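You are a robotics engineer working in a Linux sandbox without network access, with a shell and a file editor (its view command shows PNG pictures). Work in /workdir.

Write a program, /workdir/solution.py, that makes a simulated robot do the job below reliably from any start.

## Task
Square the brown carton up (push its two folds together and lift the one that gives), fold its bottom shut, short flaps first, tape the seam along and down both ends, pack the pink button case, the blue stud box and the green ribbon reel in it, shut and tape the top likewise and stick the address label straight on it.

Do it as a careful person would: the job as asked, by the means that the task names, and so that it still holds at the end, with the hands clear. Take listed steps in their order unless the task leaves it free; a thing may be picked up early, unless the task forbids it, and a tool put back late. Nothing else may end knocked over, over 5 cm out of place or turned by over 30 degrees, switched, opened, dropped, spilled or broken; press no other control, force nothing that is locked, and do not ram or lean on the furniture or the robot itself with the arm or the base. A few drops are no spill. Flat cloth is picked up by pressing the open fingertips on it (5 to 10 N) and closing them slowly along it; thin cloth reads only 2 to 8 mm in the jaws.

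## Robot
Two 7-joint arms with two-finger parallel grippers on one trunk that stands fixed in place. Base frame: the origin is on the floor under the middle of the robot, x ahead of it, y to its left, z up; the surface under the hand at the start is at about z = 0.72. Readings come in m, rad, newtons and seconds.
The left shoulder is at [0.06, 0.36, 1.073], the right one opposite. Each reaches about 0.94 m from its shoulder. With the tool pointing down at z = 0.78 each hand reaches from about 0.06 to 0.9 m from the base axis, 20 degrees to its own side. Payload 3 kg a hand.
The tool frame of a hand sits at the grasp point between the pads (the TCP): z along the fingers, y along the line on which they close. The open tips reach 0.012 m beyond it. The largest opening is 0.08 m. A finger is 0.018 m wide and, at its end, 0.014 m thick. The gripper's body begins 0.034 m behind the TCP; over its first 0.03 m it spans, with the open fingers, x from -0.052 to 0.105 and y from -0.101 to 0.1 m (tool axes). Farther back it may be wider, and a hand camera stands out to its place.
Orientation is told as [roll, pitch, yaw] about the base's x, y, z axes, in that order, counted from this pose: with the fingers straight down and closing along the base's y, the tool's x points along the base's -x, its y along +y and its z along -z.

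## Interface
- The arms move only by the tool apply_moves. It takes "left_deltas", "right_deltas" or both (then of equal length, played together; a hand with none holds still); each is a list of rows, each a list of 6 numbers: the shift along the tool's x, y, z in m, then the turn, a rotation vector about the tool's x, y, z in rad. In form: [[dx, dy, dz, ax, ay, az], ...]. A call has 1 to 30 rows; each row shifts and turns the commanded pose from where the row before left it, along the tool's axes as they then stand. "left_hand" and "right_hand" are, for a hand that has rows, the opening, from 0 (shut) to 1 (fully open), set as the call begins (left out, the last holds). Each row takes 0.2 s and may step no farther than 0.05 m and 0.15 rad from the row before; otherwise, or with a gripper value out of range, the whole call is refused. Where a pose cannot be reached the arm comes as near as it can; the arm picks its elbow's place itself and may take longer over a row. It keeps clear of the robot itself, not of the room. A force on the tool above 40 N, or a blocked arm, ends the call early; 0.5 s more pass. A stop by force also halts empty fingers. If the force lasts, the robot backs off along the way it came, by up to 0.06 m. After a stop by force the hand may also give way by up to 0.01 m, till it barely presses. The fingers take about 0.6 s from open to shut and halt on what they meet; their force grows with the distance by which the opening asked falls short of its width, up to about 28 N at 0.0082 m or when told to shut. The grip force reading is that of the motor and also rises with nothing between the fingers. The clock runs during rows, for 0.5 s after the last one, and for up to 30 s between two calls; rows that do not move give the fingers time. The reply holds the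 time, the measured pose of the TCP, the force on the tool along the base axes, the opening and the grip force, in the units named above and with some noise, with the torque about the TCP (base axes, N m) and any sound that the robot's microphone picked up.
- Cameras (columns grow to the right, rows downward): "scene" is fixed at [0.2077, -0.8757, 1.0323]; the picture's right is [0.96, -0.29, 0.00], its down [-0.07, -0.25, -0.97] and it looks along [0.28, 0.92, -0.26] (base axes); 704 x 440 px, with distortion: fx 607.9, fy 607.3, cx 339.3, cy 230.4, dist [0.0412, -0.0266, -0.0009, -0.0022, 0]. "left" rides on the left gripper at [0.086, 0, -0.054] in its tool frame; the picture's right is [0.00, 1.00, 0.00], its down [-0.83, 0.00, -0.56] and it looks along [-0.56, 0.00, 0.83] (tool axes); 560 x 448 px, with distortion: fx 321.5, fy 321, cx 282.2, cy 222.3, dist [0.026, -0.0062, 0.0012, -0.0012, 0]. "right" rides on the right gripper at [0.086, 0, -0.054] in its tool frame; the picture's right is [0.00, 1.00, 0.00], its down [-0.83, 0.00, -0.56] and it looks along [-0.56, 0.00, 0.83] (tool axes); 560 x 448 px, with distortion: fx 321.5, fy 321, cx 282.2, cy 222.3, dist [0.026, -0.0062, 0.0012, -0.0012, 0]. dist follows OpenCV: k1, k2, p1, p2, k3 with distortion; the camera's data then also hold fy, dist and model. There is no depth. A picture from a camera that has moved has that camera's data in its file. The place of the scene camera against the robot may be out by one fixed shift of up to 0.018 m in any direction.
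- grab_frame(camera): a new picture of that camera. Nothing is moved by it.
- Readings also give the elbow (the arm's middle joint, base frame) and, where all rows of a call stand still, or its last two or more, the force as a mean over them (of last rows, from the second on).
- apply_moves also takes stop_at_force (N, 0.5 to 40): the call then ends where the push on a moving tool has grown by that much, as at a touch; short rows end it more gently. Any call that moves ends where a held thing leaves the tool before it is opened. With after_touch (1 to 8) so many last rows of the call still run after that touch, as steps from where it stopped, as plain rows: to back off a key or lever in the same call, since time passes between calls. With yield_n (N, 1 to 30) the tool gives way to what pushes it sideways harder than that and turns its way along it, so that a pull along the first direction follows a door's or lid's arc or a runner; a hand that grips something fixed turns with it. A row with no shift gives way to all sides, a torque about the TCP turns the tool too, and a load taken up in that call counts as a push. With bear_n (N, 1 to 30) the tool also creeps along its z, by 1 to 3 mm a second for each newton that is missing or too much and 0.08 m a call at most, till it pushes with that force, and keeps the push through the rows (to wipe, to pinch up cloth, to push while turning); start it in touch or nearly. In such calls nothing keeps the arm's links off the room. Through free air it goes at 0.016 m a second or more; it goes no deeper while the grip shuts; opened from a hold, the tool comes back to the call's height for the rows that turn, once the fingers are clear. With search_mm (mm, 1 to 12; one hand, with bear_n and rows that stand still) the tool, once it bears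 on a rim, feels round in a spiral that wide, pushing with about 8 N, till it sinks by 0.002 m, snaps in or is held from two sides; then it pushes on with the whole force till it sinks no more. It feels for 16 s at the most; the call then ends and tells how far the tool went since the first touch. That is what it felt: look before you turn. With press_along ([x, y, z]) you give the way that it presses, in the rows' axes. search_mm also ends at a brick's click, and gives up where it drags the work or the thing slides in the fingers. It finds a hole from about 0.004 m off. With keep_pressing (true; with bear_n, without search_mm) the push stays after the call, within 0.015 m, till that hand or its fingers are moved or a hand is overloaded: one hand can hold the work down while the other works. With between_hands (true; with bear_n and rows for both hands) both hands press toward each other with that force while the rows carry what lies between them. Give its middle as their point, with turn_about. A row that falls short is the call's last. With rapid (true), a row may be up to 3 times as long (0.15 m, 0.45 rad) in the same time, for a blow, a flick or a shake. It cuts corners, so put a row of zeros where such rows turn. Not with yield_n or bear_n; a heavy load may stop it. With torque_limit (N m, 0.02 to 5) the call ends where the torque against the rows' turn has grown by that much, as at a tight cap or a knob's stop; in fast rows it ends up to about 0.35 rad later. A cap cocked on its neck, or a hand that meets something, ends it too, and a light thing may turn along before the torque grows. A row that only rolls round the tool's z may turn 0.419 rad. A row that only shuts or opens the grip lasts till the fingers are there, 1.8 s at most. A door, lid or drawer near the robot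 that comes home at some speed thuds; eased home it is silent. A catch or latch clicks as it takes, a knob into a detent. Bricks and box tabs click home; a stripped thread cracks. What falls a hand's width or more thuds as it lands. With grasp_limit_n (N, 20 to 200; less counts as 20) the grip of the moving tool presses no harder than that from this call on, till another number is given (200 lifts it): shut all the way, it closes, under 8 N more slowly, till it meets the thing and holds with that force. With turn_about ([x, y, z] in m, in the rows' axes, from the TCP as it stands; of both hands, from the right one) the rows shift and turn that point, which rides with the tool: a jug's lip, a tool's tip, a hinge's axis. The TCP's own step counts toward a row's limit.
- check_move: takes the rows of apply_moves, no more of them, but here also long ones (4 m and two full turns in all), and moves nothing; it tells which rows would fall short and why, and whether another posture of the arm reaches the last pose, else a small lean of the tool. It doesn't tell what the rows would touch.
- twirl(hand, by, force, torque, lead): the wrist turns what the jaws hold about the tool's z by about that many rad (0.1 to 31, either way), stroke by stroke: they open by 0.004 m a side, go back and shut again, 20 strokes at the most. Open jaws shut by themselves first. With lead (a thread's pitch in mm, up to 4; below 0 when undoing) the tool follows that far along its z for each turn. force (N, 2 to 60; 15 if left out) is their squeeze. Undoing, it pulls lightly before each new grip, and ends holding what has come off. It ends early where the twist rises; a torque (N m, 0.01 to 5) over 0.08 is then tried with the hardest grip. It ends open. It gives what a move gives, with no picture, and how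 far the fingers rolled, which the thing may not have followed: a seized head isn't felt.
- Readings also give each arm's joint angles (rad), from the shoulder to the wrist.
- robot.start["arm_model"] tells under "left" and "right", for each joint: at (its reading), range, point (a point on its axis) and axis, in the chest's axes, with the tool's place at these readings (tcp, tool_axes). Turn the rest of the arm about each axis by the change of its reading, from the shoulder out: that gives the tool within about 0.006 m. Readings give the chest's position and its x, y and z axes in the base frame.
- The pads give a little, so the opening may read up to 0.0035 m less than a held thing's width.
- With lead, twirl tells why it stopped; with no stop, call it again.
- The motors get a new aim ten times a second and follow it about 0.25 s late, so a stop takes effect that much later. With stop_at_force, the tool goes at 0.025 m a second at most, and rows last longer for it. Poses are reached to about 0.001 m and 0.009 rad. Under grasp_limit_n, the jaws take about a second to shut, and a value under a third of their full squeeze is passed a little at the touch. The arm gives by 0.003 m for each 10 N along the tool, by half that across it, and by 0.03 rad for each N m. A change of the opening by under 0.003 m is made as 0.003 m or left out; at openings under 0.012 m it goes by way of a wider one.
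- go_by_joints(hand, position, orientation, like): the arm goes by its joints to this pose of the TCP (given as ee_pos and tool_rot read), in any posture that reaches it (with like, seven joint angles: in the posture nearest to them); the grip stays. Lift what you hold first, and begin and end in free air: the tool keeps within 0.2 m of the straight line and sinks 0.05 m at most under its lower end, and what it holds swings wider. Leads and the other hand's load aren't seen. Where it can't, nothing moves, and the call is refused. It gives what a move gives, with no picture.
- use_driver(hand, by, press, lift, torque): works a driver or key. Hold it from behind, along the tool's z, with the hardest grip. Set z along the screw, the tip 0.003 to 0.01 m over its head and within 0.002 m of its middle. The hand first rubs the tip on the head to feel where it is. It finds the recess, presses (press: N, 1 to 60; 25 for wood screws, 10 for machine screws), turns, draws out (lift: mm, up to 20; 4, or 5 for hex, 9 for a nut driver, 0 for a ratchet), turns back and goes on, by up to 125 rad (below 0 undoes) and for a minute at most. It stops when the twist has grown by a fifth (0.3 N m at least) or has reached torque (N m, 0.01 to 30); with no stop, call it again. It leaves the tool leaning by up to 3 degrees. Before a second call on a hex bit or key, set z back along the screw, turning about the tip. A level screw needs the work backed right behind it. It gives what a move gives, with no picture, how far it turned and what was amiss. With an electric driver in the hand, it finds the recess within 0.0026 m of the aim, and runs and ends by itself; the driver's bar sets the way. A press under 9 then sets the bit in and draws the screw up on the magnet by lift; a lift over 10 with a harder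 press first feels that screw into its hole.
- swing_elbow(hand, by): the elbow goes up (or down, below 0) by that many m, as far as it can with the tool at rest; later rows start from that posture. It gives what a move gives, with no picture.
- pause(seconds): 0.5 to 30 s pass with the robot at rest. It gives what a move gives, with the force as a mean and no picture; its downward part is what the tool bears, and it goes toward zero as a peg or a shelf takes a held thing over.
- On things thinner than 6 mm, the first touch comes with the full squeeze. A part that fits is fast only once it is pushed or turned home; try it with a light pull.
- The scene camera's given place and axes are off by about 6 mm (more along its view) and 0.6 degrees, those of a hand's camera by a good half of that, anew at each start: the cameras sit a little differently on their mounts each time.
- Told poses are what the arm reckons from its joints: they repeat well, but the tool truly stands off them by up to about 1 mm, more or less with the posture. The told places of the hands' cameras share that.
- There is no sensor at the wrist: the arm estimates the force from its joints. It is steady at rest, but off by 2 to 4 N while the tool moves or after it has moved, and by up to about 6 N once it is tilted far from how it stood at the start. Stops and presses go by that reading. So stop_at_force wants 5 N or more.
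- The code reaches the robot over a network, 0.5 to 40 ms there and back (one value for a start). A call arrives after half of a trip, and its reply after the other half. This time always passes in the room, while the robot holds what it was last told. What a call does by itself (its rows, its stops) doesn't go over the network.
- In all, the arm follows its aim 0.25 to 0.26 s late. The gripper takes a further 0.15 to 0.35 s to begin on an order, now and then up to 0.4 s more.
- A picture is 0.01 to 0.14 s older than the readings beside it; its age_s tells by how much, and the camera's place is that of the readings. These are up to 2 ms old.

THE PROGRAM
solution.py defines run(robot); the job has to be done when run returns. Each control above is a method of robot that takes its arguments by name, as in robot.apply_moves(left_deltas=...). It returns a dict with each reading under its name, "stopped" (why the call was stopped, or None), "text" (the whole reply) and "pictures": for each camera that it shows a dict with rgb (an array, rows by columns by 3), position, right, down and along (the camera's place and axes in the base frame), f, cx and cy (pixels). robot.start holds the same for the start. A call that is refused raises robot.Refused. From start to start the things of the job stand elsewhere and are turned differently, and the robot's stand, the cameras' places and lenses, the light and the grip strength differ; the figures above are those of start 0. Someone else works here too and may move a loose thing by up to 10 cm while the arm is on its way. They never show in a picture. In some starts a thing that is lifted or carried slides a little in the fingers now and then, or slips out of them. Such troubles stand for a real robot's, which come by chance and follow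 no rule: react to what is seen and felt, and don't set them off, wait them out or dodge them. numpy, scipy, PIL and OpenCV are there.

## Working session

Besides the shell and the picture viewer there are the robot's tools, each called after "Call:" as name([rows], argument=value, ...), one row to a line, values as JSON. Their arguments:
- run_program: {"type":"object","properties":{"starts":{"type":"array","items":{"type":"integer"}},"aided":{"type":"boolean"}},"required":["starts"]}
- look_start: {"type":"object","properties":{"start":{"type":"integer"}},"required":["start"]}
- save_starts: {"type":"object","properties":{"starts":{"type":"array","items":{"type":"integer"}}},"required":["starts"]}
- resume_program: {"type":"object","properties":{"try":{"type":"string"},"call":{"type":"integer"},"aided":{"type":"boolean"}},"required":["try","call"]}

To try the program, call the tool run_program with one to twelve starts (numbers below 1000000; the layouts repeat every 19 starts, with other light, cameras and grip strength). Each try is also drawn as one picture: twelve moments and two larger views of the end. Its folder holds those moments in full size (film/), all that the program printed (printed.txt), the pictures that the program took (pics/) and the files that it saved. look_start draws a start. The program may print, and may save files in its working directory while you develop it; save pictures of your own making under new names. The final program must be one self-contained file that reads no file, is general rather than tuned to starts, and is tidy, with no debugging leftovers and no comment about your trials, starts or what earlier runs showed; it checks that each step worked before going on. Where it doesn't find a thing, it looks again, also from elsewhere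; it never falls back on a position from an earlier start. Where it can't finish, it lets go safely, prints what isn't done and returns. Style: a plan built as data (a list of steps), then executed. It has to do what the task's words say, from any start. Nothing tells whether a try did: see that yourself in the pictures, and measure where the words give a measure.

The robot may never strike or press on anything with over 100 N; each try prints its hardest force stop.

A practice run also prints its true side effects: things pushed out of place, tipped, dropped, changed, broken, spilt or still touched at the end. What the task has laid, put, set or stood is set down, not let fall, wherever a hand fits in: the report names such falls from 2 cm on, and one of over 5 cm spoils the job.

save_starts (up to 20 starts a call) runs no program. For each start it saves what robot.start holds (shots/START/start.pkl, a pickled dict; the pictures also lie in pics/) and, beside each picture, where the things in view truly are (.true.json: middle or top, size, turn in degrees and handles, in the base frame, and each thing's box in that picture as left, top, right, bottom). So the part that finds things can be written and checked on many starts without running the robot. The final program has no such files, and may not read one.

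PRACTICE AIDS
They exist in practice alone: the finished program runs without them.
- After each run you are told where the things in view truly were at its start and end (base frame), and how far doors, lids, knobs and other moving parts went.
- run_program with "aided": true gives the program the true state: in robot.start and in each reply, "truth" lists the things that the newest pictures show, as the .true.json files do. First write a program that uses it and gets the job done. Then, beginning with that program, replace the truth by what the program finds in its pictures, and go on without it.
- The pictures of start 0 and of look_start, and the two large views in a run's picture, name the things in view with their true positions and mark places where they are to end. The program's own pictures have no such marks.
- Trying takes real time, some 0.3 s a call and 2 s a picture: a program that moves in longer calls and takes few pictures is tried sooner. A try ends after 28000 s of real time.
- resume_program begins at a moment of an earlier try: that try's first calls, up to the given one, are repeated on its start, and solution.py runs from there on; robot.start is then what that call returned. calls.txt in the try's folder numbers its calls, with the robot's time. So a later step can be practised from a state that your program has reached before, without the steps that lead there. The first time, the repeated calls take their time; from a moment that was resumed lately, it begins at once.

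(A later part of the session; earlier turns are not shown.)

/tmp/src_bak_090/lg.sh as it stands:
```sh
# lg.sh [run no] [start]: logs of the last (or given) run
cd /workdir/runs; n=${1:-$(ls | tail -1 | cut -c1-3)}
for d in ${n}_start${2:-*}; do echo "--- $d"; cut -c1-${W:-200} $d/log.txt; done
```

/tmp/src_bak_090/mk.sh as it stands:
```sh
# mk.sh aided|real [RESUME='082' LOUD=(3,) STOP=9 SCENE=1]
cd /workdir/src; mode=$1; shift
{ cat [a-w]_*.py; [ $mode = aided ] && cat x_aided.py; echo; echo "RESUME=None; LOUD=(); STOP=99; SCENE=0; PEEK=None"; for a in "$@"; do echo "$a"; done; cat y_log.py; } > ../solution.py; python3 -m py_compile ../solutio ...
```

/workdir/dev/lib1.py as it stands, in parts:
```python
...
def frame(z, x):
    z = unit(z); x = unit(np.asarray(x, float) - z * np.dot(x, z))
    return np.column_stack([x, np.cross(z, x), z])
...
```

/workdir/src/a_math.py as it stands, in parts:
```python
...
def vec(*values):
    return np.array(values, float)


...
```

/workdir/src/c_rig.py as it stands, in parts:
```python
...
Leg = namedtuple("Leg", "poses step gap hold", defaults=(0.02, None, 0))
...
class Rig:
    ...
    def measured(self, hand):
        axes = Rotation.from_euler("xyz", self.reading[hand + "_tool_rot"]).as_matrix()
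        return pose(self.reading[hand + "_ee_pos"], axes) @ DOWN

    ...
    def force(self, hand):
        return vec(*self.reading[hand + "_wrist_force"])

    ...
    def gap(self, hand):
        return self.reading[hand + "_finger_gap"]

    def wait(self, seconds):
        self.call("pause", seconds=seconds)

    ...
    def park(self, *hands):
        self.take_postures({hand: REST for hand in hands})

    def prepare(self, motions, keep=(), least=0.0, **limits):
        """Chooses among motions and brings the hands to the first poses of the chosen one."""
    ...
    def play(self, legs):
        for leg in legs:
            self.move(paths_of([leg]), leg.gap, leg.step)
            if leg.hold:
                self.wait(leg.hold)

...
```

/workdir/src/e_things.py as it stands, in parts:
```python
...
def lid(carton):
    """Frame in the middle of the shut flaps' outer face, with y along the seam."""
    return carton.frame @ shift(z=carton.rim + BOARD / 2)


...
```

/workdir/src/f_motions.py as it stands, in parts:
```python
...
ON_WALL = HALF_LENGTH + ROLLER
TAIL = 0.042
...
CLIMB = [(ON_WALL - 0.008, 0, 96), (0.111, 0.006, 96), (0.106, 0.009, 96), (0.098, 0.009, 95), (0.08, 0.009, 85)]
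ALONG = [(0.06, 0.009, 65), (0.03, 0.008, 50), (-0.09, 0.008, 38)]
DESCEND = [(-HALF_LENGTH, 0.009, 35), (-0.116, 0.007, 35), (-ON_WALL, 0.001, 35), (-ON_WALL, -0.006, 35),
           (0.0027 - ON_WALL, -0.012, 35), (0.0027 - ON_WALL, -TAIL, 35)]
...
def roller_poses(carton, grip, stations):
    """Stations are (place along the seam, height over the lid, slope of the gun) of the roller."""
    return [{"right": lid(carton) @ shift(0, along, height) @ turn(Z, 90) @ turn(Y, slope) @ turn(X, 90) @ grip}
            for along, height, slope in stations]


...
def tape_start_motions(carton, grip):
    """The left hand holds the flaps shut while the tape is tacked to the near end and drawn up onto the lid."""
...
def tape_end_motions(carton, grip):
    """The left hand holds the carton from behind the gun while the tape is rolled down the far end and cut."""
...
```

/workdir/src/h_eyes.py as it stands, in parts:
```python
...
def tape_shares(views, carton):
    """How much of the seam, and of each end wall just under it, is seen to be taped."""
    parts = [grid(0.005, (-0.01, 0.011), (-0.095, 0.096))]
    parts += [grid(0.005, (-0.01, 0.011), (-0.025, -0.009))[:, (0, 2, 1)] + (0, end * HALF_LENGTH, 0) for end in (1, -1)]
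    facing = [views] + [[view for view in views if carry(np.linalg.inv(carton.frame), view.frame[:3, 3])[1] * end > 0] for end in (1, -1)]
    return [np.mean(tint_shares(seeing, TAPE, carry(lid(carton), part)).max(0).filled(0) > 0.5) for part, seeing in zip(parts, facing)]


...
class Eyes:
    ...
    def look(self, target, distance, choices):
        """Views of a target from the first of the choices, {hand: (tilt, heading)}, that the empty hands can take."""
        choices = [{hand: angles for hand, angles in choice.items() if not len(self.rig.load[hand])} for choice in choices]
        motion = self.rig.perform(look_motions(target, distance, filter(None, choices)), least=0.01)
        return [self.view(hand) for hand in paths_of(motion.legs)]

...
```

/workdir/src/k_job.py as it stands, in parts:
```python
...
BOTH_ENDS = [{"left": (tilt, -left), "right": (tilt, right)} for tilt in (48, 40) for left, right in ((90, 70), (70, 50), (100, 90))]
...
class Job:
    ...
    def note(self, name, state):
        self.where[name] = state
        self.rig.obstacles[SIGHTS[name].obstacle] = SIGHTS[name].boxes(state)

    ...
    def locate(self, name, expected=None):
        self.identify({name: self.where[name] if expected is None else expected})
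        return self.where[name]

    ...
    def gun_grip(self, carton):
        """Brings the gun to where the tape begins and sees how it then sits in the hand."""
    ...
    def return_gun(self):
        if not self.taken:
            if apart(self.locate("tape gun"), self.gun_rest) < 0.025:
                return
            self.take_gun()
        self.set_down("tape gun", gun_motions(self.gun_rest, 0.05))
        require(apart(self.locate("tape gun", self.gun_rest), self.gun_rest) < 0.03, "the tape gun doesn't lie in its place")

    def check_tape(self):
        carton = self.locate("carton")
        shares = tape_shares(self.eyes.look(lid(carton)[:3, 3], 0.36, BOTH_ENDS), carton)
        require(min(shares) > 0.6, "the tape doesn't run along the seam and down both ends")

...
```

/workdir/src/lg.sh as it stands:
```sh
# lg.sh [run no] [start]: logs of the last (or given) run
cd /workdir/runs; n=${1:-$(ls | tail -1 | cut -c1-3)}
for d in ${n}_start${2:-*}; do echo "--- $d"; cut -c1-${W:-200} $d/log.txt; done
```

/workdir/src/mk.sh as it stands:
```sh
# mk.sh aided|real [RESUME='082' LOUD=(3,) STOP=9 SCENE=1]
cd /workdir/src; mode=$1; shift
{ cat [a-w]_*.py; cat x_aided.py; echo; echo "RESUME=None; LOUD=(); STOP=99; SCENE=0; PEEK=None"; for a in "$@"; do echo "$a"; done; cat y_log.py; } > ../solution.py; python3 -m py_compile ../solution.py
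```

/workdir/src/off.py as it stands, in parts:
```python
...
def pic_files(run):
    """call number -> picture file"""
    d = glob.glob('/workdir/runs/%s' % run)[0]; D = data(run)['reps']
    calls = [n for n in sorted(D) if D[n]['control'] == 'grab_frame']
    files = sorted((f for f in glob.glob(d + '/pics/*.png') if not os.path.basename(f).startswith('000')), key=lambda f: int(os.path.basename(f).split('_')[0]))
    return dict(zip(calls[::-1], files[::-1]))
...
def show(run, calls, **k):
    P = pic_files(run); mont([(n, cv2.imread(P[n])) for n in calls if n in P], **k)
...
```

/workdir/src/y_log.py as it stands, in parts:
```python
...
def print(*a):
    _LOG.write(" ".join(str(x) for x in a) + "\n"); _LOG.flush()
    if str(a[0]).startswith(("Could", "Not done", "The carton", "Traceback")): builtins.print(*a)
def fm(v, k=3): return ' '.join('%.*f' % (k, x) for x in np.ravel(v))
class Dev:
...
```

```bash
cd /workdir; cat src/e_things.py; cat src/h_eyes.py
```

```text
# ---------------------------------------------------------------- the things and their measures

HALF_WIDTH, HALF_LENGTH, WALL, FLAP, BOARD = 0.0735, 0.1085, 0.096, 0.0717, 0.0035
LEFT_FOLD, RIGHT_FOLD, SHORT_WALL = 0.105, -0.245, 0.14
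HALF_TUBE = 0.119
UPRIGHT, BOTTOM_UP = 0.099, 0.167
Standing = namedtuple("Standing", "frame rim short long")
GOODS = {"pink button case": vec(0.04, 0.026, 0.015), "blue stud box": vec(0.0425, 0.025, 0.016),
         "green ribbon reel": vec(0.028, 0.028, 0.014)}
REEL = "green ribbon reel"
GUN_HALF_HEIGHT, HANDLE_WIDTH = 0.029, 0.0218
GUN_GRIP = shift(-0.18, 0.033) @ turn(Y, -18.5) @ DOWN
GUN_BALLS = np.array([(0, 0, -0.015, 0.015), (0, 0, 0.015, 0.015), (-0.04, 0.02, 0, 0.034), (-0.106, 0.06, 0, 0.058)]
                     + [(x, 0.033, 0, 0.019) for x in np.arange(-0.18, -0.29, -0.026)])
LABEL_HALF = vec(0.057, 0.038)
FEEDER_HEIGHT = 0.075
LABEL_BALLS = np.array([(x, 0, z, 0.025) for x in (-0.02, 0.02) for z in (0.03, 0.06, 0.09)])


def block(frame, half_x, half_y, height):
    """A box that stands on a frame."""
    return Box(frame @ shift(z=height / 2), vec(half_x, half_y, height / 2))


def flat_boxes(frame):
    return [block(frame @ shift(y=(LEFT_FOLD + RIGHT_FOLD) / 2), HALF_TUBE, (LEFT_FOLD - RIGHT_FOLD) / 2, 0.012)]


def tube_boxes(frame, half=HALF_TUBE):
    return [block(frame, half, HALF_LENGTH + 0.005, 2 * HALF_WIDTH)]


def hinge(carton, side):
    """Frame of an upper flap's hinge, with x out of the wall; the long walls are at 0 and 180 degrees."""
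    long = side % 180 == 0
    return carton.frame @ turn(Z, side) @ shift(0.072 if long else 0.105, 0, carton.rim - (0 if long else 0.004))


def on_flap(angle, reach, off):
    """A point beside a flap that is folded inward by the angle: so far from the hinge, so far off its outer face."""
    return shift(off * cos(angle) - reach * sin(angle), 0, reach * cos(angle) + off * sin(angle))


def flap_angles(carton):
    return dict(zip((0, 180, 90, 270), np.r_[np.broadcast_to(carton.long, 2), np.broadcast_to(carton.short, 2)]))


def standing_boxes(carton):
    return [block(carton.frame, HALF_WIDTH, HALF_LENGTH, carton.rim)] + [
        block(hinge(carton, side) @ turn(Y, -angle), BOARD / 2, HALF_WIDTH if side % 180 else HALF_LENGTH, FLAP)
        for side, angle in flap_angles(carton).items()]


def lid(carton):
    """Frame in the middle of the shut flaps' outer face, with y along the seam."""
    return carton.frame @ shift(z=carton.rim + BOARD / 2)


def gun_boxes(frame):
    """The gun's frame sits in its roller, with x along the handle and y toward the roll."""
    roll = [Box(frame @ shift(-0.106, 0.06) @ turn(Z, angle), vec(0.05, 0.0225, GUN_HALF_HEIGHT)) for angle in (0, 45, 90, 135)]
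    return roll + [Box(frame @ shift(-0.03, 0.015), vec(0.045, 0.028, GUN_HALF_HEIGHT)),
                   Box(frame @ shift(-0.23, 0.033), vec(0.066, 0.012, 0.016))]


def feeder_boxes(label):
    """The label's frame sits in its middle, with x away from the end that juts out."""
    return [block(label @ shift(0.026, 0, -FEEDER_HEIGHT), 0.06, 0.06, FEEDER_HEIGHT), Box(label, vec(*LABEL_HALF, 0.001))]


def table_boxes(corner, thickness=0.2):
    """The table's frame sits at its near left corner."""
    return [block(corner @ shift(0.29, -1, -thickness), 0.29, 1, thickness)]


def wall_boxes(corner):
    return [block(corner @ shift(0.68), 0.1, 2, 1)]


def leaflet_boxes(frame, thickness=0.044):
    """The leaflet's frame sits in the middle of its lower edge."""
    return [block(frame @ shift(z=0.005) @ turn(Y, 30) @ shift(thickness / 2), thickness / 2, 0.21, 0.297)]


def goods_boxes(name, frame):
    """A little smaller than the thing, since a hand may pass close by it."""
    half = GOODS[name] - (0.004, 0.004, 0)
    if name == REEL:
        return [Box(frame @ turn(Z, angle), half * (0.97, 0.4, 1)) for angle in (0, 45, 90, 135)]
    return [Box(frame, half)]


def held(balls, grip):
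    """Balls of a thing as they ride with the tool that holds it."""
    return np.c_[carry(np.linalg.inv(grip), balls[:, :3]), balls[:, 3]]


def goods_balls(name):
    half = GOODS[name]
    return np.array([(x, y, 0, half[2] * 1.2) for x in np.linspace(-1, 1, 3) * (half[0] - half[2])
                     for y in vec(-1, 1) * (half[1] - half[2])])


def panels(shear, bottom=(0, 0, 0, 0), top=(0, 0, 0, 0)):
    """The carton's walls and flaps as it lies on a long wall, with its top toward x and its short walls risen by the shear.

    The flaps' angles go round the tube: under, left, upper, right.
    """
    boxes, corner = [], shift(0, -LEFT_FOLD, BOARD)
    for index, bend in enumerate((180 - shear, shear) * 2):
        width, half_height = (SHORT_WALL, WALL / 2 - 0.004) if index % 2 else (2 * LEFT_FOLD, WALL / 2)
        middle = corner @ shift(0, width / 2, -BOARD / 2)
        boxes.append(Box(middle, vec(half_height, width / 2, BOARD / 2)))
        for spin, angles in ((180, bottom), (0, top)):
            flap = middle @ turn(Z, spin) @ shift(half_height) @ turn(Y, -angles[index]) @ shift(FLAP / 2)
            boxes.append(Box(flap, vec(FLAP / 2, width / 2 - 0.003, BOARD / 2)))
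        corner = corner @ shift(y=width) @ turn(X, bend)
    return boxes


def moved(frame, boxes):
    return [Box(frame @ box.frame, box.half) for box in boxes]


def tube_panels(shear, *flaps, **named):
    """The same, counted from the place under the tube's middle."""
    return moved(shift(y=SHORT_WALL / 2 * cos(shear)), panels(shear, *flaps, **named))


def standing_panels(rim, angles):
    """The angles are the upper long flaps' and short flaps', and the shear."""
    (far, near, left, right, shear), up = angles, 1 if rim == UPRIGHT else -1
    upper, lower = (far, left, near, right) if up == 1 else (near, left, far, right), (90 if up == 1 else 0,) * 4
    return moved(shift(z=rim - WALL / 2) @ turn(Y, -90 * up) @ shift(z=-HALF_WIDTH), tube_panels(shear, *(lower, upper)[::up]))


def drum(frame, radius, half_height, count=8):
    half = vec(radius * cos(90 / count), radius * sin(90 / count), half_height)
    return [Box(frame @ turn(Z, 180 * k / count), half) for k in range(count)]


# ---------------------------------------------------------------- finding the things

Look = namedtuple("Look", "shape tint height step swing least angles", defaults=((),))
BUTTONS = [box for x in (-0.0245, 0, 0.0245) for y in (-0.012, 0.012) for box in drum(shift(x, y), 0.0115, 0.012, 4)]
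HANDLE = Box(shift(-0.2295, 0.0335), vec(0.0635, 0.009, 0.0155))
SHEET = Box(np.eye(4), vec(0.0575, 0.0385, 0.0003))
LOOKS = {
    "leaflet": Look(lambda _: leaflet_boxes(np.eye(4), 0.001), None, 0, 0.016, 25, 0.2),
    "label": Look(lambda _: [SHEET, block(shift(0.027, 0, -FEEDER_HEIGHT), 0.057, 0.059, 0.0735)], None, FEEDER_HEIGHT, 0.008, 180, 0.2),
    "stuck label": Look(lambda _: [SHEET], WOOD, 0, 0.006, 24, 0.2),
    "tape gun": Look(lambda _: [HANDLE] + drum(shift(-0.1055, 0.061, 0.0255), 0.0365, 0.0005), RED, GUN_HALF_HEIGHT, 0.006, 180, 0.18),
    "held gun": Look(lambda _: moved(turn(X, -90), [HANDLE]), RED, 0, 0.004, 24, 0.2),
    "flat carton": Look(lambda _: panels(2.3), None, 0, 0.011, 90, 0.15),
    "pink button case": Look(lambda _: BUTTONS, PINK, 0.015, 0.005, 90, 0.07),
    "blue stud box": Look(lambda _: [Box(np.eye(4), GOODS["blue stud box"])], BLUE, 0.016, 0.005, 90, 0.15),
    REEL: Look(lambda _: drum(shift(z=0.0138), 0.0262, 0.0005) + drum(np.eye(4), 0.024, 0.013), GREEN, 0.014, 0.005, 0, 0.2),
    "squared carton": Look(lambda angles: tube_panels(*angles), None, 0, 0.008, 20, 0.12, (88,)),
    "lying carton": Look(lambda angles: moved(shift(0.0346), tube_panels(*angles, top=(90,) * 4)), None, 0, 0.008, 20, 0.12, (90,)),
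    "carton": Look(None, None, 0, 0.008, 20, 0.12)}
SIGNS = {"leaflet": (lambda tones: 1 - WOOD(tones), 5, 0.4), "label": (by_dark_grey, 5, 0.6), "tape gun": (RED, 8, 0.1),
         "flat carton": (WOOD, 25, 0.9), **{name: (LOOKS[name].tint, 5, 0.3) for name in GOODS}}


def grid(step, xs, ys, z=0.0):
    return vec(*itertools.product(np.arange(*xs, step), np.arange(*ys, step), [z]))


def tint_shares(views, tint, points, blur=1):
    """A tint at the points in each view, masked where the view doesn't show the point."""
    pixels = [view.project(points)[0] for view in views]
    return np.ma.array([sample(blurred(tint(view.tones), blur), each) for view, each in zip(views, pixels)],
                       mask=[sample(view.clear, each) < 0.5 for view, each in zip(views, pixels)])


def disc(step, radius):
    shifts = grid(step, *[(-radius, radius + step / 2)] * 2)
    return shifts[np.linalg.norm(shifts, axis=1) < 1.05 * radius]


def best_fits(wire, views, frames, angles, step):
    """Fits from each of the frames, the best first. Near the best ones it searches finely, as a like edge may have misled them."""
    fits = sorted((wire.refine(views, frame, angles, (0.8 * step, 0.002, 0.0007)) for frame in frames), key=lambda fit: -fit.score)
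    fits += [wire.refine(views, frame, fit.angles, (0.0015, 0.0007)) for fit in fits[:2]
             for frame in wire.search(views, fit.frame, fit.angles, disc(0.3 * step, 1.5 * step), 8, 0.3 * step, 3)]
    return sorted(fits, key=lambda fit: -fit.score)


def table_corner(views):
    cells = grid(0.005, (0.1, 0.7), (-0.7, 0.7), TABLE).reshape(120, -1, 3)
    wood = np.ma.median(tint_shares(views, WOOD, cells), 0).filled(0) > 0.5
    patches = cv2.connectedComponents(cv2.morphologyEx(np.uint8(wood), cv2.MORPH_OPEN, np.ones((3, 3))))[1]
    wood = patches == np.bincount(patches[wood]).argmax()
    front = np.percentile(np.where(wood, cells[..., 0], 9).min(0)[wood.any(0)], 45)
    return shift(front, np.percentile(np.where(wood, cells[..., 1], -9).max(1)[wood.any(1)], 60), TABLE)


def discover(name, views, table):
    """Seeks a thing wherever on the table there is a sign of it; None if it isn't made out."""
    look, (tint, blur, least) = LOOKS[name], SIGNS[name]
    wire = Wireframe(look.shape, vec(), look.tint)
    middle = wire.placed(np.eye(4), vec())[1].mean(0)
    spots = carry(table, grid(look.step, (0.01, 0.58), (-1.1, 0), look.height + middle[2]))
    spots = spots[tint_shares(views, tint, spots, blur).mean(0).filled(0) > least]
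    if not len(spots):
        return None
    centre = np.median(spots, 0)
    frames = wire.search(views, shift(*centre - middle), vec(), spots - centre, look.swing, look.step, 12)
    fit = best_fits(wire, views, frames, vec(), look.step)[0]
    return fit.frame if fit.support > look.least else None


def wire_of(name, state):
    """The wireframe of a thing, with its frame and angles in a state."""
    if isinstance(state, Standing):
        angles = vec(*flap_angles(state).values(), 89)
        return Wireframe(functools.partial(standing_panels, state.rim), angles, None), state.frame, angles
    angles = vec(*LOOKS[name].angles)
    return Wireframe(LOOKS[name].shape, angles, LOOKS[name].tint), state, angles


def find_fit(name, views, guess, radius=0.128):
    look, (wire, frame, angles) = LOOKS[name], wire_of(name, guess)
    frames = wire.search(views, frame, angles, disc(look.step, radius), min(look.swing, 90 if name in GOODS else 24), look.step, 6)
    fits = best_fits(wire, views, [frame, *frames], angles, look.step)
    if isinstance(guess, Standing) and np.min(guess.long) < 75:
        for fit in fits[:2]:
            for flap in range(4):
                fit = wire.swing(views, fit, flap, range(-72, 108, 7))
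            fits.append(wire.refine(views, fit.frame, fit.angles, (0.004, 0.002, 0.0007)))
    return max(fits, key=lambda fit: fit.score)


def recognise(name, views, guess, **limits):
    """(score, state) of a thing that lies near where it is guessed to; the state is None if it isn't made out."""
    fit = find_fit(name, views, guess, **limits)
    if fit.support < LOOKS[name].least or len(fit.angles) and abs(fit.angles[-1] - 90) > 20:
        return -1.0, None
    if not isinstance(guess, Standing):
        return fit.score, fit.frame
    long, short = fit.angles[:2], fit.angles[2:4]
    return fit.score, Standing(fit.frame, guess.rim, guess.short if long.min() > 35 else short, long)


def clutter_boxes(views, table, known, level, height):
    """Boxes of a height round what else reaches up to a level: where no view sees through to the bare wood."""
    cells = carry(table, grid(0.005, (0.03, 0.378), (-1.2, -0.03))).reshape(70, -1, 3)
    shares = tint_shares(views, BARE_WOOD, cells + (0, 0, level))
    unknown = box_gap(np.pad(cells + (0, 0, 0.02), ((0, 0), (0, 0), (0, 1)))[:, :, None], known) > 0.03
    solid = np.uint8((shares.max(0).filled(1) < 0.3) & (shares.count(0) > 2) & unknown)
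    count, patches = cv2.connectedComponents(cv2.morphologyEx(solid, cv2.MORPH_OPEN, np.ones((4, 4))))
    outlines = [cv2.minAreaRect(np.float32(cells[patches == index][:, :2])) for index in range(1, count)]
    return [block(place(*middle, TABLE, yaw), *np.maximum(vec(*size) / 2, 0.019), height) for middle, size, yaw in outlines]


def is_gone(name, views, frame, screens):
    """Whether the views that have a free sight of a place show that one of the goods has left it."""
    points = carry(frame, grid(0.25, (-0.75, 0.8), (-0.75, 0.8), 1) * GOODS[name])
    shares = tint_shares(views, LOOKS[name].tint, points, 2)
    shares[np.array([ray_hits(view.frame[:3, 3], points, screens) for view in views])] = np.ma.masked
    return shares.count() > 30 and shares.mean() < 0.15


def place_inside(name, views, carton):
    """How far along the open carton one of the goods lies in it; None if it isn't seen there."""
    cells = grid(0.004, (-0.06, 0.061), (-0.096, 0.097), 0.065 if name == REEL else 0.037)
    found = tint_shares(views, LOOKS[name].tint, carry(carton.frame, cells)).max(0).filled(0) > 0.5
    return cells[found, 1].mean() if found.sum() > 10 else None


def tape_shares(views, carton):
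    """How much of the seam, and of each end wall just under it, is seen to be taped."""
    parts = [grid(0.005, (-0.01, 0.011), (-0.095, 0.096))]
    parts += [grid(0.005, (-0.01, 0.011), (-0.025, -0.009))[:, (0, 2, 1)] + (0, end * HALF_LENGTH, 0) for end in (1, -1)]
    facing = [views] + [[view for view in views if carry(np.linalg.inv(carton.frame), view.frame[:3, 3])[1] * end > 0] for end in (1, -1)]
    return [np.mean(tint_shares(seeing, TAPE, carry(lid(carton), part)).max(0).filled(0) > 0.5) for part, seeing in zip(parts, facing)]


SURVEY = [("left", (0.47, 0.08, TABLE), 0.46, 12, 0), ("left", (0.52, 0, TABLE), 0.42, 25, -85), ("left", (0.72, -0.15, 0.8), 0.45, 50, -35),
          ("right", (0.47, -0.42, TABLE), 0.46, 12, 0), ("right", (0.52, -0.2, TABLE), 0.42, 25, 85), ("right", (0.72, -0.25, 0.8), 0.45, 50, 15),
          ("right", (0.6, -0.68, TABLE), 0.46, 30, -85), ("right", (0.62, -0.66, TABLE), 0.46, 10, 0), ("right", (0.62, -0.7, TABLE), 0.48, 35, 10)]
UNSEEN = [Box(shift(0.7, 0, 0.6), vec(0.5, 1.2, 0.25)), Box(shift(0.94, -0.5, 0.8), vec(0.2, 0.7, 0.2)), *wall_boxes(shift(0.22, 0, TABLE))]


class Eyes:
    """The hands' cameras."""

    def __init__(self, rig):
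        self.rig = rig
        self.errors = dict.fromkeys(HANDS, np.eye(4))
        self.table = None

    def view(self, hand):
        rig = self.rig
        picture, fingers = rig.picture(hand), finger_cover(rig.gap(hand))
        fingers[:, :3] = carry(rig.measured(hand), fingers[:, :3])
        other = arm_balls(OTHER[hand], rig.joints(OTHER[hand]), finger_balls(rig.gap(OTHER[hand])))[0, FOREARM_BALLS:]
        view = View(picture, hand, np.vstack([fingers, other]))
        view.frame = view.frame @ self.errors[hand]
        return view

    def look(self, target, distance, choices):
        """Views of a target from the first of the choices, {hand: (tilt, heading)}, that the empty hands can take."""
        choices = [{hand: angles for hand, angles in choice.items() if not len(self.rig.load[hand])} for choice in choices]
        motion = self.rig.perform(look_motions(target, distance, filter(None, choices)), least=0.01)
        return [self.view(hand) for hand in paths_of(motion.legs)]

    def sweep(self, count=len(SURVEY), swing=0):
        """Views of the whole table; with a swing, from other sides."""
        return [view for hand, target, distance, tilt, heading in SURVEY[:count]
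                for view in self.look(target, distance, [{hand: (tilt, heading + swing + more)} for more in (0, 20, -20, -swing)])]

    def survey(self, swing):
        """Learns how the cameras sit and what stands in the way; gives the places of the things of the job."""
        obstacles = self.rig.obstacles
        obstacles["table"], self.errors = UNSEEN, dict.fromkeys(HANDS, np.eye(4))
        views = self.sweep(swing=swing)
        self.errors = mount_errors(views)
        for view in views:
            view.frame = view.frame @ self.errors[view.hand]
        self.table = table_corner(views[:6])
        found = {name: discover(name, views[:6], self.table) for name in SIGNS}
        missing = [name for name, frame in found.items() if frame is None]
        require(not missing, "not to be seen: " + ", ".join(missing))
        obstacles.update(table=table_boxes(self.table), wall=wall_boxes(self.table), leaflet=leaflet_boxes(found.pop("leaflet")))
        known = obstacles["leaflet"] + [box for name, frame in found.items() for box in SIGHTS[name].boxes(frame)]
        obstacles["clutter"] = clutter_boxes(views, self.table, known, 0.055, 0.11) + clutter_boxes(views, self.table, known, 0.006, 0.012)
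        return found
```

```bash
cd /workdir; cat > /tmp/e.py <<'E'
def experiment(job):
    rig = job.rig
    carton = job.where["carton"]._replace(short=90, long=90)
    grip = job.gun_grip(carton)
    def tell(tag):
        rig.wait(0.6)
        ro = np.linalg.inv(lid(carton)) @ rig.measured('right') @ np.linalg.inv(grip)
        print(tag, Dev.n, 'roller', fm(ro[:3, 3] * 1000, 1), 'F', fm(rig.force('right') @ carton.frame[:3, :3], 1), 'T', fm(vec(*rig.reading['right_wrist_torque']) @ carton.frame[:3, :3], 2), 'gap', rig.gap('right'), 'LF', fm(rig.force('left') @ carton.frame[:3, :3], 1), rig.sounds); rig.sounds.clear()
    def go(*st, step=0.004):
        rig.play([Leg(roller_poses(carton, grip, list(st)), step)]); tell(fm(vec(*st[-1]) * (1000, 1000, 1), 1))
    legs = rig.prepare(tape_start_motions(carton, grip)).legs
    rig.play(legs[:4]); tell('free')
    for d in (0, 3, 6, 8, 10, 12, 14):
        go((ON_WALL - d / 1000, -TAIL, 96))
    for h in (-0.03, -0.018, -0.006):
        go((ON_WALL - 0.012, h, 96))
    for st in CLIMB[1:]: go(st)
    rig.play(legs[-1:])
    job.note("carton", carton)
    rig.park("left")
    for st in ALONG: go(st)
    legs = rig.prepare(tape_end_motions(carton, grip), keep=("right",)).legs
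    rig.play(legs[:3]); tell('held')
    for st in DESCEND[:4]: go(st)
    for d in (2, 4, 6, 8): go((d / 1000 - ON_WALL, -0.012, 35))
    for h in (-0.022, -0.032, -0.042): go((0.008 - ON_WALL, h, 35))
    for s in (46, 50, 54, 58):
        rig.play([Leg(roller_poses(carton, grip, [(0.005 - ON_WALL, -TAIL, s)]), 0.004)]); snap = 'snap' in rig.sounds; tell('cut %d' % s)
        if snap: break
    rig.play(legs[-3:])
    job.return_gun(); job.check_tape()
E
bash src/mk.sh real "RESUME='094_start19'" "$(cat /tmp/e.py)"
```

```text
(no output)
```

Call:
resume_program(try="094_start19", call=183, aided=true)

```text
start 19: the program ran to its end; ended at 553 s after 123 calls; force stops 0; side effects: none; picture: runs/095_start19/film.png
truly, at the start (base frame, m): pink button case middle [0.303, 0.1, 0.735], turned 17.0 degrees; brown carton inside top [0.385, -0.12, 0.793], turned -90.0 degrees; blue stud box middle [0.452, 0.155, 0.736], turned -157.0 degrees; green ribbon reel middle [0.607, -0.04, 0.734], turned -70.0 degrees; address label middle [0.557, 0.095, 0.795], turned -90.0 degrees; label feeder middle [0.583, 0.095, 0.757], turned -90.0 degrees; leaflet middle [0.743, -0.21, 0.853], turned -90.0 degrees; red tape gun middle [0.461, -0.476, 0.749], turned 10.0 degrees; brown carton back top flap middle [0.511, -0.26, 0.731], turned to 0.0 degrees (shut 90.0, open 0.0); brown carton back wall middle [0.427, -0.26, 0.731], turned to 178.0 degrees (shut 90.0, open 0.0); red thread cone middle [0.582, -0.618, 0.774], turned -90.0 degrees; brown carton front top flap middle [0.511, -0.12, 0.722], turned to 0.0 degrees (shut 90.0, open 0.0); brown carton back bottom flap middle [0.343, -0.26, 0.731], turned to 0.0 degrees (shut 90.0, open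 0.0); brown carton left top flap middle [0.507, -0.085, 0.728], turned to 0.0 degrees (shut 90.0, open 0.0); brown carton left wall middle [0.427, -0.085, 0.728], turned to 2.0 degrees (shut 90.0, open 0.0); rubber pad middle [0.412, -0.622, 0.724], turned -90.0 degrees
truly, at the end (base frame, m): brown carton middle [0.345, -0.179, 0.839], turned -111.0 degrees; pink button case middle [0.303, 0.1, 0.735], turned 17.0 degrees; brown carton inside top [0.412, -0.204, 0.881], turned -111.0 degrees; blue stud box middle [0.452, 0.155, 0.736], turned -157.0 degrees; green ribbon reel middle [0.592, -0.072, 0.734], turned -78.0 degrees; address label middle [0.557, 0.095, 0.795], turned -90.0 degrees; brown carton right bottom flap middle [0.387, -0.274, 0.879], turned to 96.9 degrees (shut 90.0, open 0.0); brown carton left bottom flap middle [0.435, -0.139, 0.879], turned to 97.4 degrees (shut 90.0, open 0.0); brown carton front bottom flap middle [0.378, -0.191, 0.887], turned to 90.6 degrees (shut 90.0, open 0.0); brown carton right wall middle [0.373, -0.306, 0.839], turned to 87.9 degrees (shut 90.0, open 0.0); brown carton back bottom flap middle [0.444, -0.221, 0.887], turned to 90.4 degrees (shut 90.0, open 0.0); brown carton left wall middle [0.449, -0.106, 0.839], turned to 87.9 degrees (shut 90.0, open 0.0); brown carton back wall middle [0.477, -0.234, 0.839], turned to 92.1 degrees (shut 90.0, open 0.0); brown carton right top flap middle [0.373, -0.306, 0.759], turned to -0.0 degrees (shut 90.0, open 0.0); brown carton left top flap middle [0.449, -0.106, 0.759], turned to -0.0 degrees (shut 90.0, open 0.0); brown carton front top flap middle [0.346, -0.179, 0.755], turned to 1.6 degrees (shut 90.0, open 0.0)
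truly, parts that move: brown carton back top flap turns from 90 (shut) to 0 (open) degrees: 0 at the start, 0 to 1.6 on the way, 1.1 at the end; brown carton back wall turns from 90 (shut) to 0 (open) degrees: 178 at the start, 45.3 to 178 on the way, 92.1 at the end; brown carton front top flap turns from 90 (shut) to 0 (open) degrees: 0 at the start, 0 to 3 on the way, 1.6 at the end; brown carton back bottom flap turns from 90 (shut) to 0 (open) degrees: 0 at the start, 0 to 90.7 on the way, 90.4 at the end; brown carton left top flap turns from 90 (shut) to 0 (open) degrees: 0 at the start, 0 to 0 on the way, -0 at the end; brown carton left wall turns from 90 (shut) to 0 (open) degrees: 2 at the start, 2 to 134.7 on the way, 87.9 at the end; brown carton left bottom flap turns from 90 (shut) to 0 (open) degrees: 0 at the start, 0 to 162.2 on the way, 97.4 at the end; brown carton front bottom flap turns from 90 (shut) to 0 (open) degrees: 0 at the start, 0 to 90.7 on the way, 90.6 at the end
Traceback (most recent call last):
  File "solution.py", line 2317, in run
    if 'experiment' in globals(): experiment(job)
                                  ~~~~~~~~~~^^^^^
  File "solution.py", line 2190, in experiment
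    job.return_gun(); job.check_tape()
                      ~~~~~~~~~~~~~~^^
  File "solution.py", line 2000, in check_tape
    require(min(shares) > 0.6, "the tape doesn't run along the seam and down both ends")
    ~~~~~~~^^^^^^^^^^^^^^^^^^^^^^^^^^^^^^^^^^^^^^^^^^^^^^^^^^^^^^^^^^^^^^^^^^^^^^^^^^^^^
  File "solution.py", line 289, in require
    raise Trouble(complaint)
<run_path>.Trouble: the tape doesn't run along the seam and down both ends
```

```bash
cd /workdir; W=170 bash src/lg.sh
```

```text
--- 095_start19
resumed 183 8
   gun truth [0.487, -0.02, 1.065] -108.0 90 fit 0.487 -0.019 1.064
   find 192 held s0.52/0.11 off 0 -1 -0.1   
free 205 roller -0.5 131.6 -42.0 F 1.6 0.9 -2.8 T 0.03 -0.79 0.32 gap 0.0221 LF 0.2 0.7 10.8 []
120.5 -42.0 96.0 207 roller -0.9 121.1 -42.4 F 0.9 1.0 -4.0 T 0.10 -0.53 0.28 gap 0.0221 LF 0.2 0.7 10.9 []
117.5 -42.0 96.0 209 roller -0.3 120.2 -42.3 F -0.2 2.9 -4.4 T 0.28 -0.48 0.30 gap 0.0221 LF 0.2 0.6 10.9 []
114.5 -42.0 96.0 211 roller -0.2 118.3 -42.3 F 0.8 4.0 -5.5 T 0.57 -0.42 0.30 gap 0.0221 LF -0.2 0.1 10.7 ['rip']
112.5 -42.0 96.0 213 roller 0.3 116.4 -42.8 F 1.8 5.8 -4.7 T 0.49 -0.38 0.49 gap 0.0221 LF -0.1 -0.2 10.7 []
110.5 -42.0 96.0 215 roller 0.1 114.5 -42.3 F 2.2 6.0 -3.8 T 0.69 -0.49 0.28 gap 0.0224 LF -0.4 -0.1 10.6 []
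108.5 -42.0 96.0 217 roller -0.1 112.7 -42.6 F 0.9 5.1 -4.5 T 0.71 -0.36 0.21 gap 0.0224 LF -0.2 -0.4 10.6 []
106.5 -42.0 96.0 219 roller 0.1 110.9 -42.1 F 0.7 4.3 -5.0 T 0.62 -0.35 0.03 gap 0.0228 LF -0.1 -0.5 10.6 []
108.5 -30.0 96.0 221 roller 0.4 110.7 -30.4 F 2.4 2.6 -6.2 T 0.59 -0.34 0.26 gap 0.0228 LF -0.2 -0.5 10.6 []
108.5 -18.0 96.0 223 roller -0.0 110.7 -17.5 F 1.1 2.2 -6.0 T 0.38 -0.38 -0.11 gap 0.0228 LF -0.1 -0.7 10.5 []
108.5 -6.0 96.0 225 roller 0.3 110.6 -5.8 F 2.1 1.9 -5.1 T 0.55 -0.38 0.02 gap 0.0228 LF -0.2 -0.7 10.4 []
111.0 6.0 96.0 227 roller 0.3 111.7 6.6 F 1.6 2.3 -3.7 T 0.30 -0.47 0.23 gap 0.0221 LF -0.0 -0.8 10.2 []
106.0 9.0 96.0 229 roller -0.5 107.9 10.3 F 0.6 3.5 -0.1 T 0.21 -0.41 0.28 gap 0.0221 LF 0.0 -0.6 10.1 ['rip']
98.0 9.0 95.0 231 roller 0.5 96.9 11.4 F 1.9 2.5 3.7 T -0.17 -0.84 0.31 gap 0.0221 LF 0.3 -0.7 9.5 []
80.0 9.0 85.0 233 roller 0.7 80.3 11.3 F 0.8 1.6 4.0 T 0.17 -0.48 0.45 gap 0.0221 LF 0.1 -0.7 9.5 ['rip']
60.0 9.0 65.0 240 roller 0.9 61.8 11.2 F 1.9 0.5 1.4 T 0.59 -0.39 0.28 gap 0.0221 LF 0.3 -1.3 1.5 ['rip']
30.0 8.0 50.0 242 roller 1.2 32.2 10.5 F 2.3 1.2 3.0 T 0.60 -0.42 0.22 gap 0.0221 LF 0.1 -0.9 1.5 ['rip', 'rip']
-90.0 8.0 38.0 245 roller 0.3 -88.4 10.2 F 1.1 1.1 1.7 T 0.43 -0.53 0.09 gap 0.0221 LF 0.3 -0.7 2.1 ['rip', 'rip', 'rip', 'rip', 'rip', 'rip', 'rip']
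held 251 roller 0.3 -88.5 10.2 F 1.6 1.7 -0.3 T 0.50 -0.43 0.30 gap 0.0221 LF 0.7 -0.8 10.3 []
-108.5 9.0 35.0 253 roller 0.9 -108.3 10.7 F 0.7 -0.4 0.4 T 0.21 -0.49 0.12 gap 0.0221 LF 1.2 -0.9 10.7 []
-116.0 7.0 35.0 255 roller -0.4 -116.2 7.3 F 2.1 1.5 -4.6 T 0.04 -0.43 0.42 gap 0.0221 LF 1.0 -0.7 10.8 []
-120.5 1.0 35.0 257 roller 0.4 -120.6 1.2 F 1.6 1.2 -3.3 T -0.09 -0.45 0.38 gap 0.0221 LF 1.1 -0.8 10.8 []
-120.5 -6.0 35.0 259 roller -0.1 -121.7 -6.0 F 1.8 -1.0 -3.7 T -0.22 -0.48 0.38 gap 0.0221 LF 1.1 -0.8 10.8 []
-118.5 -12.0 35.0 261 roller 1.1 -121.0 -12.3 F 0.9 -2.4 -4.3 T -0.31 -0.70 0.37 gap 0.0221 LF 1.0 -0.7 10.8 []
-116.5 -12.0 35.0 263 roller 1.1 -118.3 -12.8 F 1.0 -3.3 -4.3 T -0.24 -0.54 0.25 gap 0.0224 LF 1.2 -0.7 10.8 []
-114.5 -12.0 35.0 265 roller 1.3 -116.1 -12.3 F 0.5 -3.0 -4.2 T -0.35 -0.59 0.15 gap 0.0224 LF 1.2 -0.6 10.8 []
-112.5 -12.0 35.0 267 roller 1.3 -114.7 -13.0 F 1.7 -4.6 -4.8 T -0.35 -0.60 0.03 gap 0.0228 LF 1.0 -0.8 10.9 []
-112.5 -22.0 35.0 269 roller 0.4 -113.8 -22.5 F 0.5 -2.3 -4.9 T -0.41 -0.60 0.31 gap 0.0231 LF 0.9 -0.5 10.9 []
-112.5 -32.0 35.0 271 roller 0.5 -114.0 -31.7 F 0.2 -0.6 -4.4 T -0.34 -0.58 0.43 gap 0.0231 LF 1.1 -0.8 11.0 []
-112.5 -42.0 35.0 273 roller 0.8 -113.7 -41.9 F 0.1 -0.8 -3.6 T -0.27 -0.69 0.33 gap 0.0231 LF 1.1 -0.6 11.0 []
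cut 46 275 roller 0.3 -115.1 -41.2 F 0.9 -0.1 -5.1 T 0.01 -0.50 0.27 gap 0.0231 LF 1.2 -0.8 10.9 []
cut 50 277 roller 0.2 -116.0 -41.5 F 1.4 0.5 -6.6 T -0.12 -0.44 0.09 gap 0.0231 LF 1.1 -0.7 10.8 []
   heard 278 ['snap']
cut 54 279 roller 0.2 -116.0 -41.0 F 0.6 0.7 -5.9 T -0.09 -0.36 0.19 gap 0.0231 LF 1.3 -1.1 11.1 ['snap']
   (295 red tape gun 0.487 -0.020 1.065 -108.0 -> 0.463 -0.476 0.749 11.0 t0)
   find 295 tape s0.46/0.29 off 1 -1 -0.4   
   find 301 carton s0.30/1.01 off -3 -0 0.7 85 85 90 90 88  
   tape 306 1.00 1.00 0.00
Traceback (most recent call last):
  File "solution.py", line 2317, in run
    if 'experiment' in globals(): experiment(job)
                                  ~~~~~~~~~~^^^^^
  File "solution.py", line 2190, in experiment
    job.return_gun(); job.check_tape()
                      ~~~~~~~~~~~~~~^^
  File "solution.py", line 2000, in check_tape
    require(min(shares) > 0.6, "the tape doesn't run along the seam and down both ends")
    ~~~~~~~^^^^^^^^^^^^^^^^^^^^^^^^^^^^^^^^^^^^^^^^^^^^^^^^^^^^^^^^^^^^^^^^^^^^^^^^^^^^^
  File "solution.py", line 289, in require
    raise Trouble(complaint)
<run_path>.Trouble: the tape doesn't run along the seam and down both ends

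== end @306 t=553 (337s) cpu 10 {'go_by_joints': 95, 'apply_moves': 155, 'grab_frame': 6, 'pause': 72}
```

```bash
cd /workdir; cat > /tmp/v.py <<'E'
exec(open('/workdir/src/off.py').read())
P=pic_files('095_start19'); print(sorted(P))
show('095_start19', sorted(P)[-4:], cols=2, scale=1.0)
E
python3 /tmp/v.py
```

```text
[192, 295, 300, 301, 305, 306]
```

View /tmp/m.png

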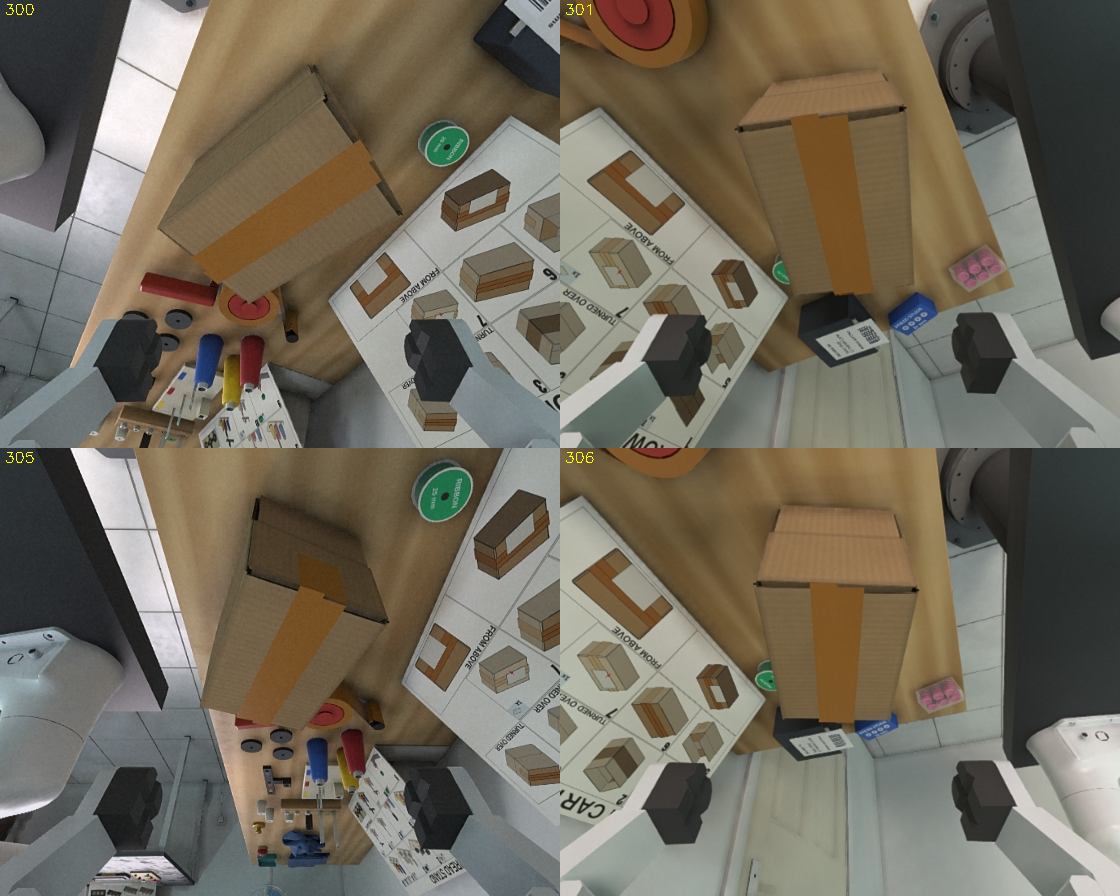

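```bash
cd /workdir; cat > /tmp/e.py <<'E'
def experiment(job):
    rig = job.rig
    carton = job.where["carton"]._replace(short=90, long=90)
    grip = job.gun_grip(carton)
    def tell(tag):
        ro = np.linalg.inv(lid(carton)) @ rig.measured('right') @ np.linalg.inv(grip); s = list(rig.sounds)
        print(tag, Dev.n, 'roller', fm(ro[:3, 3] * 1000, 1), 'F', fm(rig.force('right') @ carton.frame[:3, :3], 1), 'T', fm(vec(*rig.reading['right_wrist_torque']) @ carton.frame[:3, :3], 2), 'gap', rig.gap('right'), len(s), s[-1:]); rig.sounds.clear()
        return s
    def go(*st, step=0.004):
        rig.play([Leg(roller_poses(carton, grip, list(st)), step)]); return tell(fm(vec(*st[-1]) * (1000, 1000, 1), 1))
    legs = rig.prepare(tape_start_motions(carton, grip)).legs
    rig.play(legs[:4]); tell('free')
    for h, d in ((-0.012, 9), (-0.02, 9), (-0.03, 9), (-0.042, 9), (-0.042, 13)):
        go((ON_WALL + 0.003, h, 96), step=0.008)
        if go((ON_WALL - d / 1000, h, 96)): break
        rig.wait(1)
        if tell('wait'): break
        go((ON_WALL + 0.003, h, 96), step=0.008)
    go(*CLIMB)
    rig.play(legs[-1:])
    job.note("carton", carton)
    rig.park("left")
    go(*ALONG)
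    legs = rig.prepare(tape_end_motions(carton, grip), keep=("right",)).legs
    rig.play(legs[:3]); tell('held')
    go(*DESCEND[:4]); go((-ON_WALL - 0.001, -TAIL, 35))
    for s, d in ((35, 3), (35, 6), (35, 10), (25, 3), (25, 6), (15, 3), (15, 6), (8, 6)):
        go((-ON_WALL - 0.002, -TAIL, s), step=0.008)
        if go((d / 1000 - ON_WALL, -TAIL, s)): break
        rig.wait(1)
        if tell('wait'): break
    for s in (35, 46, 50, 54, 58):
        if 'snap' in go((0.0027 - ON_WALL, -TAIL, s)): break
    rig.play(legs[-3:])
    carton = job.locate("carton")
    shares = tape_shares(job.eyes.look(lid(carton)[:3, 3], 0.36, BOTH_ENDS), carton)
E
sed -i 's/^    carton = job.locate("carton")$/    job.return_gun(); carton = job.locate("carton")/' /tmp/e.py
bash src/mk.sh real "RESUME='094_start19'" "$(cat /tmp/e.py)"
```

```text
(no output)
```

Call:
resume_program(try="094_start19", call=183)

```text
start 19: the program ran to its end; ended at 505 s after 75 calls; force stops 0; side effects: none; picture: runs/096_start19/film.png
truly, at the start (base frame, m): pink button case middle [0.303, 0.1, 0.735], turned 17.0 degrees; brown carton inside top [0.385, -0.12, 0.793], turned -90.0 degrees; blue stud box middle [0.452, 0.155, 0.736], turned -157.0 degrees; green ribbon reel middle [0.607, -0.04, 0.734], turned -70.0 degrees; address label middle [0.557, 0.095, 0.795], turned -90.0 degrees; label feeder middle [0.583, 0.095, 0.757], turned -90.0 degrees; leaflet middle [0.743, -0.21, 0.853], turned -90.0 degrees; red tape gun middle [0.461, -0.476, 0.749], turned 10.0 degrees; brown carton back top flap middle [0.511, -0.26, 0.731], turned to 0.0 degrees (shut 90.0, open 0.0); brown carton back wall middle [0.427, -0.26, 0.731], turned to 178.0 degrees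 (shut 90.0, open 0.0); red thread cone middle [0.582, -0.618, 0.774], turned -90.0 degrees; brown carton front top flap middle [0.511, -0.12, 0.722], turned to 0.0 degrees (shut 90.0, open 0.0); brown carton back bottom flap middle [0.343, -0.26, 0.731], turned to 0.0 degrees (shut 90.0, open 0.0); brown carton left top flap middle [0.507, -0.085, 0.728], turned to 0.0 degrees (shut 90.0, open 0.0); brown carton left wall middle [0.427, -0.085, 0.728], turned to 2.0 degrees (shut 90.0, open 0.0); rubber pad middle [0.412, -0.622, 0.724], turned -90.0 degrees
truly, at the end (base frame, m): brown carton middle [0.344, -0.178, 0.839], turned -111.0 degrees; pink button case middle [0.303, 0.1, 0.735], turned 17.0 degrees; brown carton inside top [0.411, -0.204, 0.881], turned -111.0 degrees; blue stud box middle [0.452, 0.155, 0.736], turned -157.0 degrees; green ribbon reel middle [0.592, -0.072, 0.734], turned -78.0 degrees; address label middle [0.557, 0.095, 0.795], turned -90.0 degrees; brown carton right bottom flap middle [0.386, -0.273, 0.879], turned to 96.9 degrees (shut 90.0, open 0.0); brown carton left bottom flap middle [0.435, -0.139, 0.879], turned to 97.5 degrees (shut 90.0, open 0.0); brown carton front bottom flap middle [0.378, -0.191, 0.887], turned to 90.6 degrees (shut 90.0, open 0.0); brown carton right wall middle [0.373, -0.306, 0.839], turned to 87.9 degrees (shut 90.0, open 0.0); brown carton back bottom flap middle [0.444, -0.221, 0.887], turned to 90.5 degrees (shut 90.0, open 0.0); brown carton left wall middle [0.449, -0.106, 0.839], turned to 87.9 degrees (shut 90.0, open 0.0); brown carton back wall middle [0.477, -0.234, 0.839], turned to 92.1 degrees (shut 90.0, open 0.0); brown carton right top flap middle [0.373, -0.306, 0.759], turned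 to -0.0 degrees (shut 90.0, open 0.0); brown carton left top flap middle [0.449, -0.106, 0.759], turned to -0.0 degrees (shut 90.0, open 0.0); brown carton front top flap middle [0.346, -0.179, 0.755], turned to 1.9 degrees (shut 90.0, open 0.0)
truly, parts that move: brown carton back top flap turns from 90 (shut) to 0 (open) degrees: 0 at the start, 0 to 1.6 on the way, 1 at the end; brown carton back wall turns from 90 (shut) to 0 (open) degrees: 178 at the start, 91.7 to 178 on the way, 92.1 at the end; brown carton front top flap turns from 90 (shut) to 0 (open) degrees: 0 at the start, 0 to 3.2 on the way, 1.9 at the end; brown carton back bottom flap turns from 90 (shut) to 0 (open) degrees: 0 at the start, 0 to 90.6 on the way, 90.5 at the end; brown carton left top flap turns from 90 (shut) to 0 (open) degrees: 0 at the start, 0 to 0 on the way, -0 at the end; brown carton left wall turns from 90 (shut) to 0 (open) degrees: 2 at the start, 2 to 88.3 on the way, 87.9 at the end; brown carton right wall turns from 90 (shut) to 0 (open) degrees: 88.3 at the start, 87.9 to 88.3 on the way, 87.9 at the end; brown carton right bottom flap turns from 90 (shut) to 0 (open) degrees: 97 at the start, 96.9 to 97 on the way, 96.9 at the end
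```

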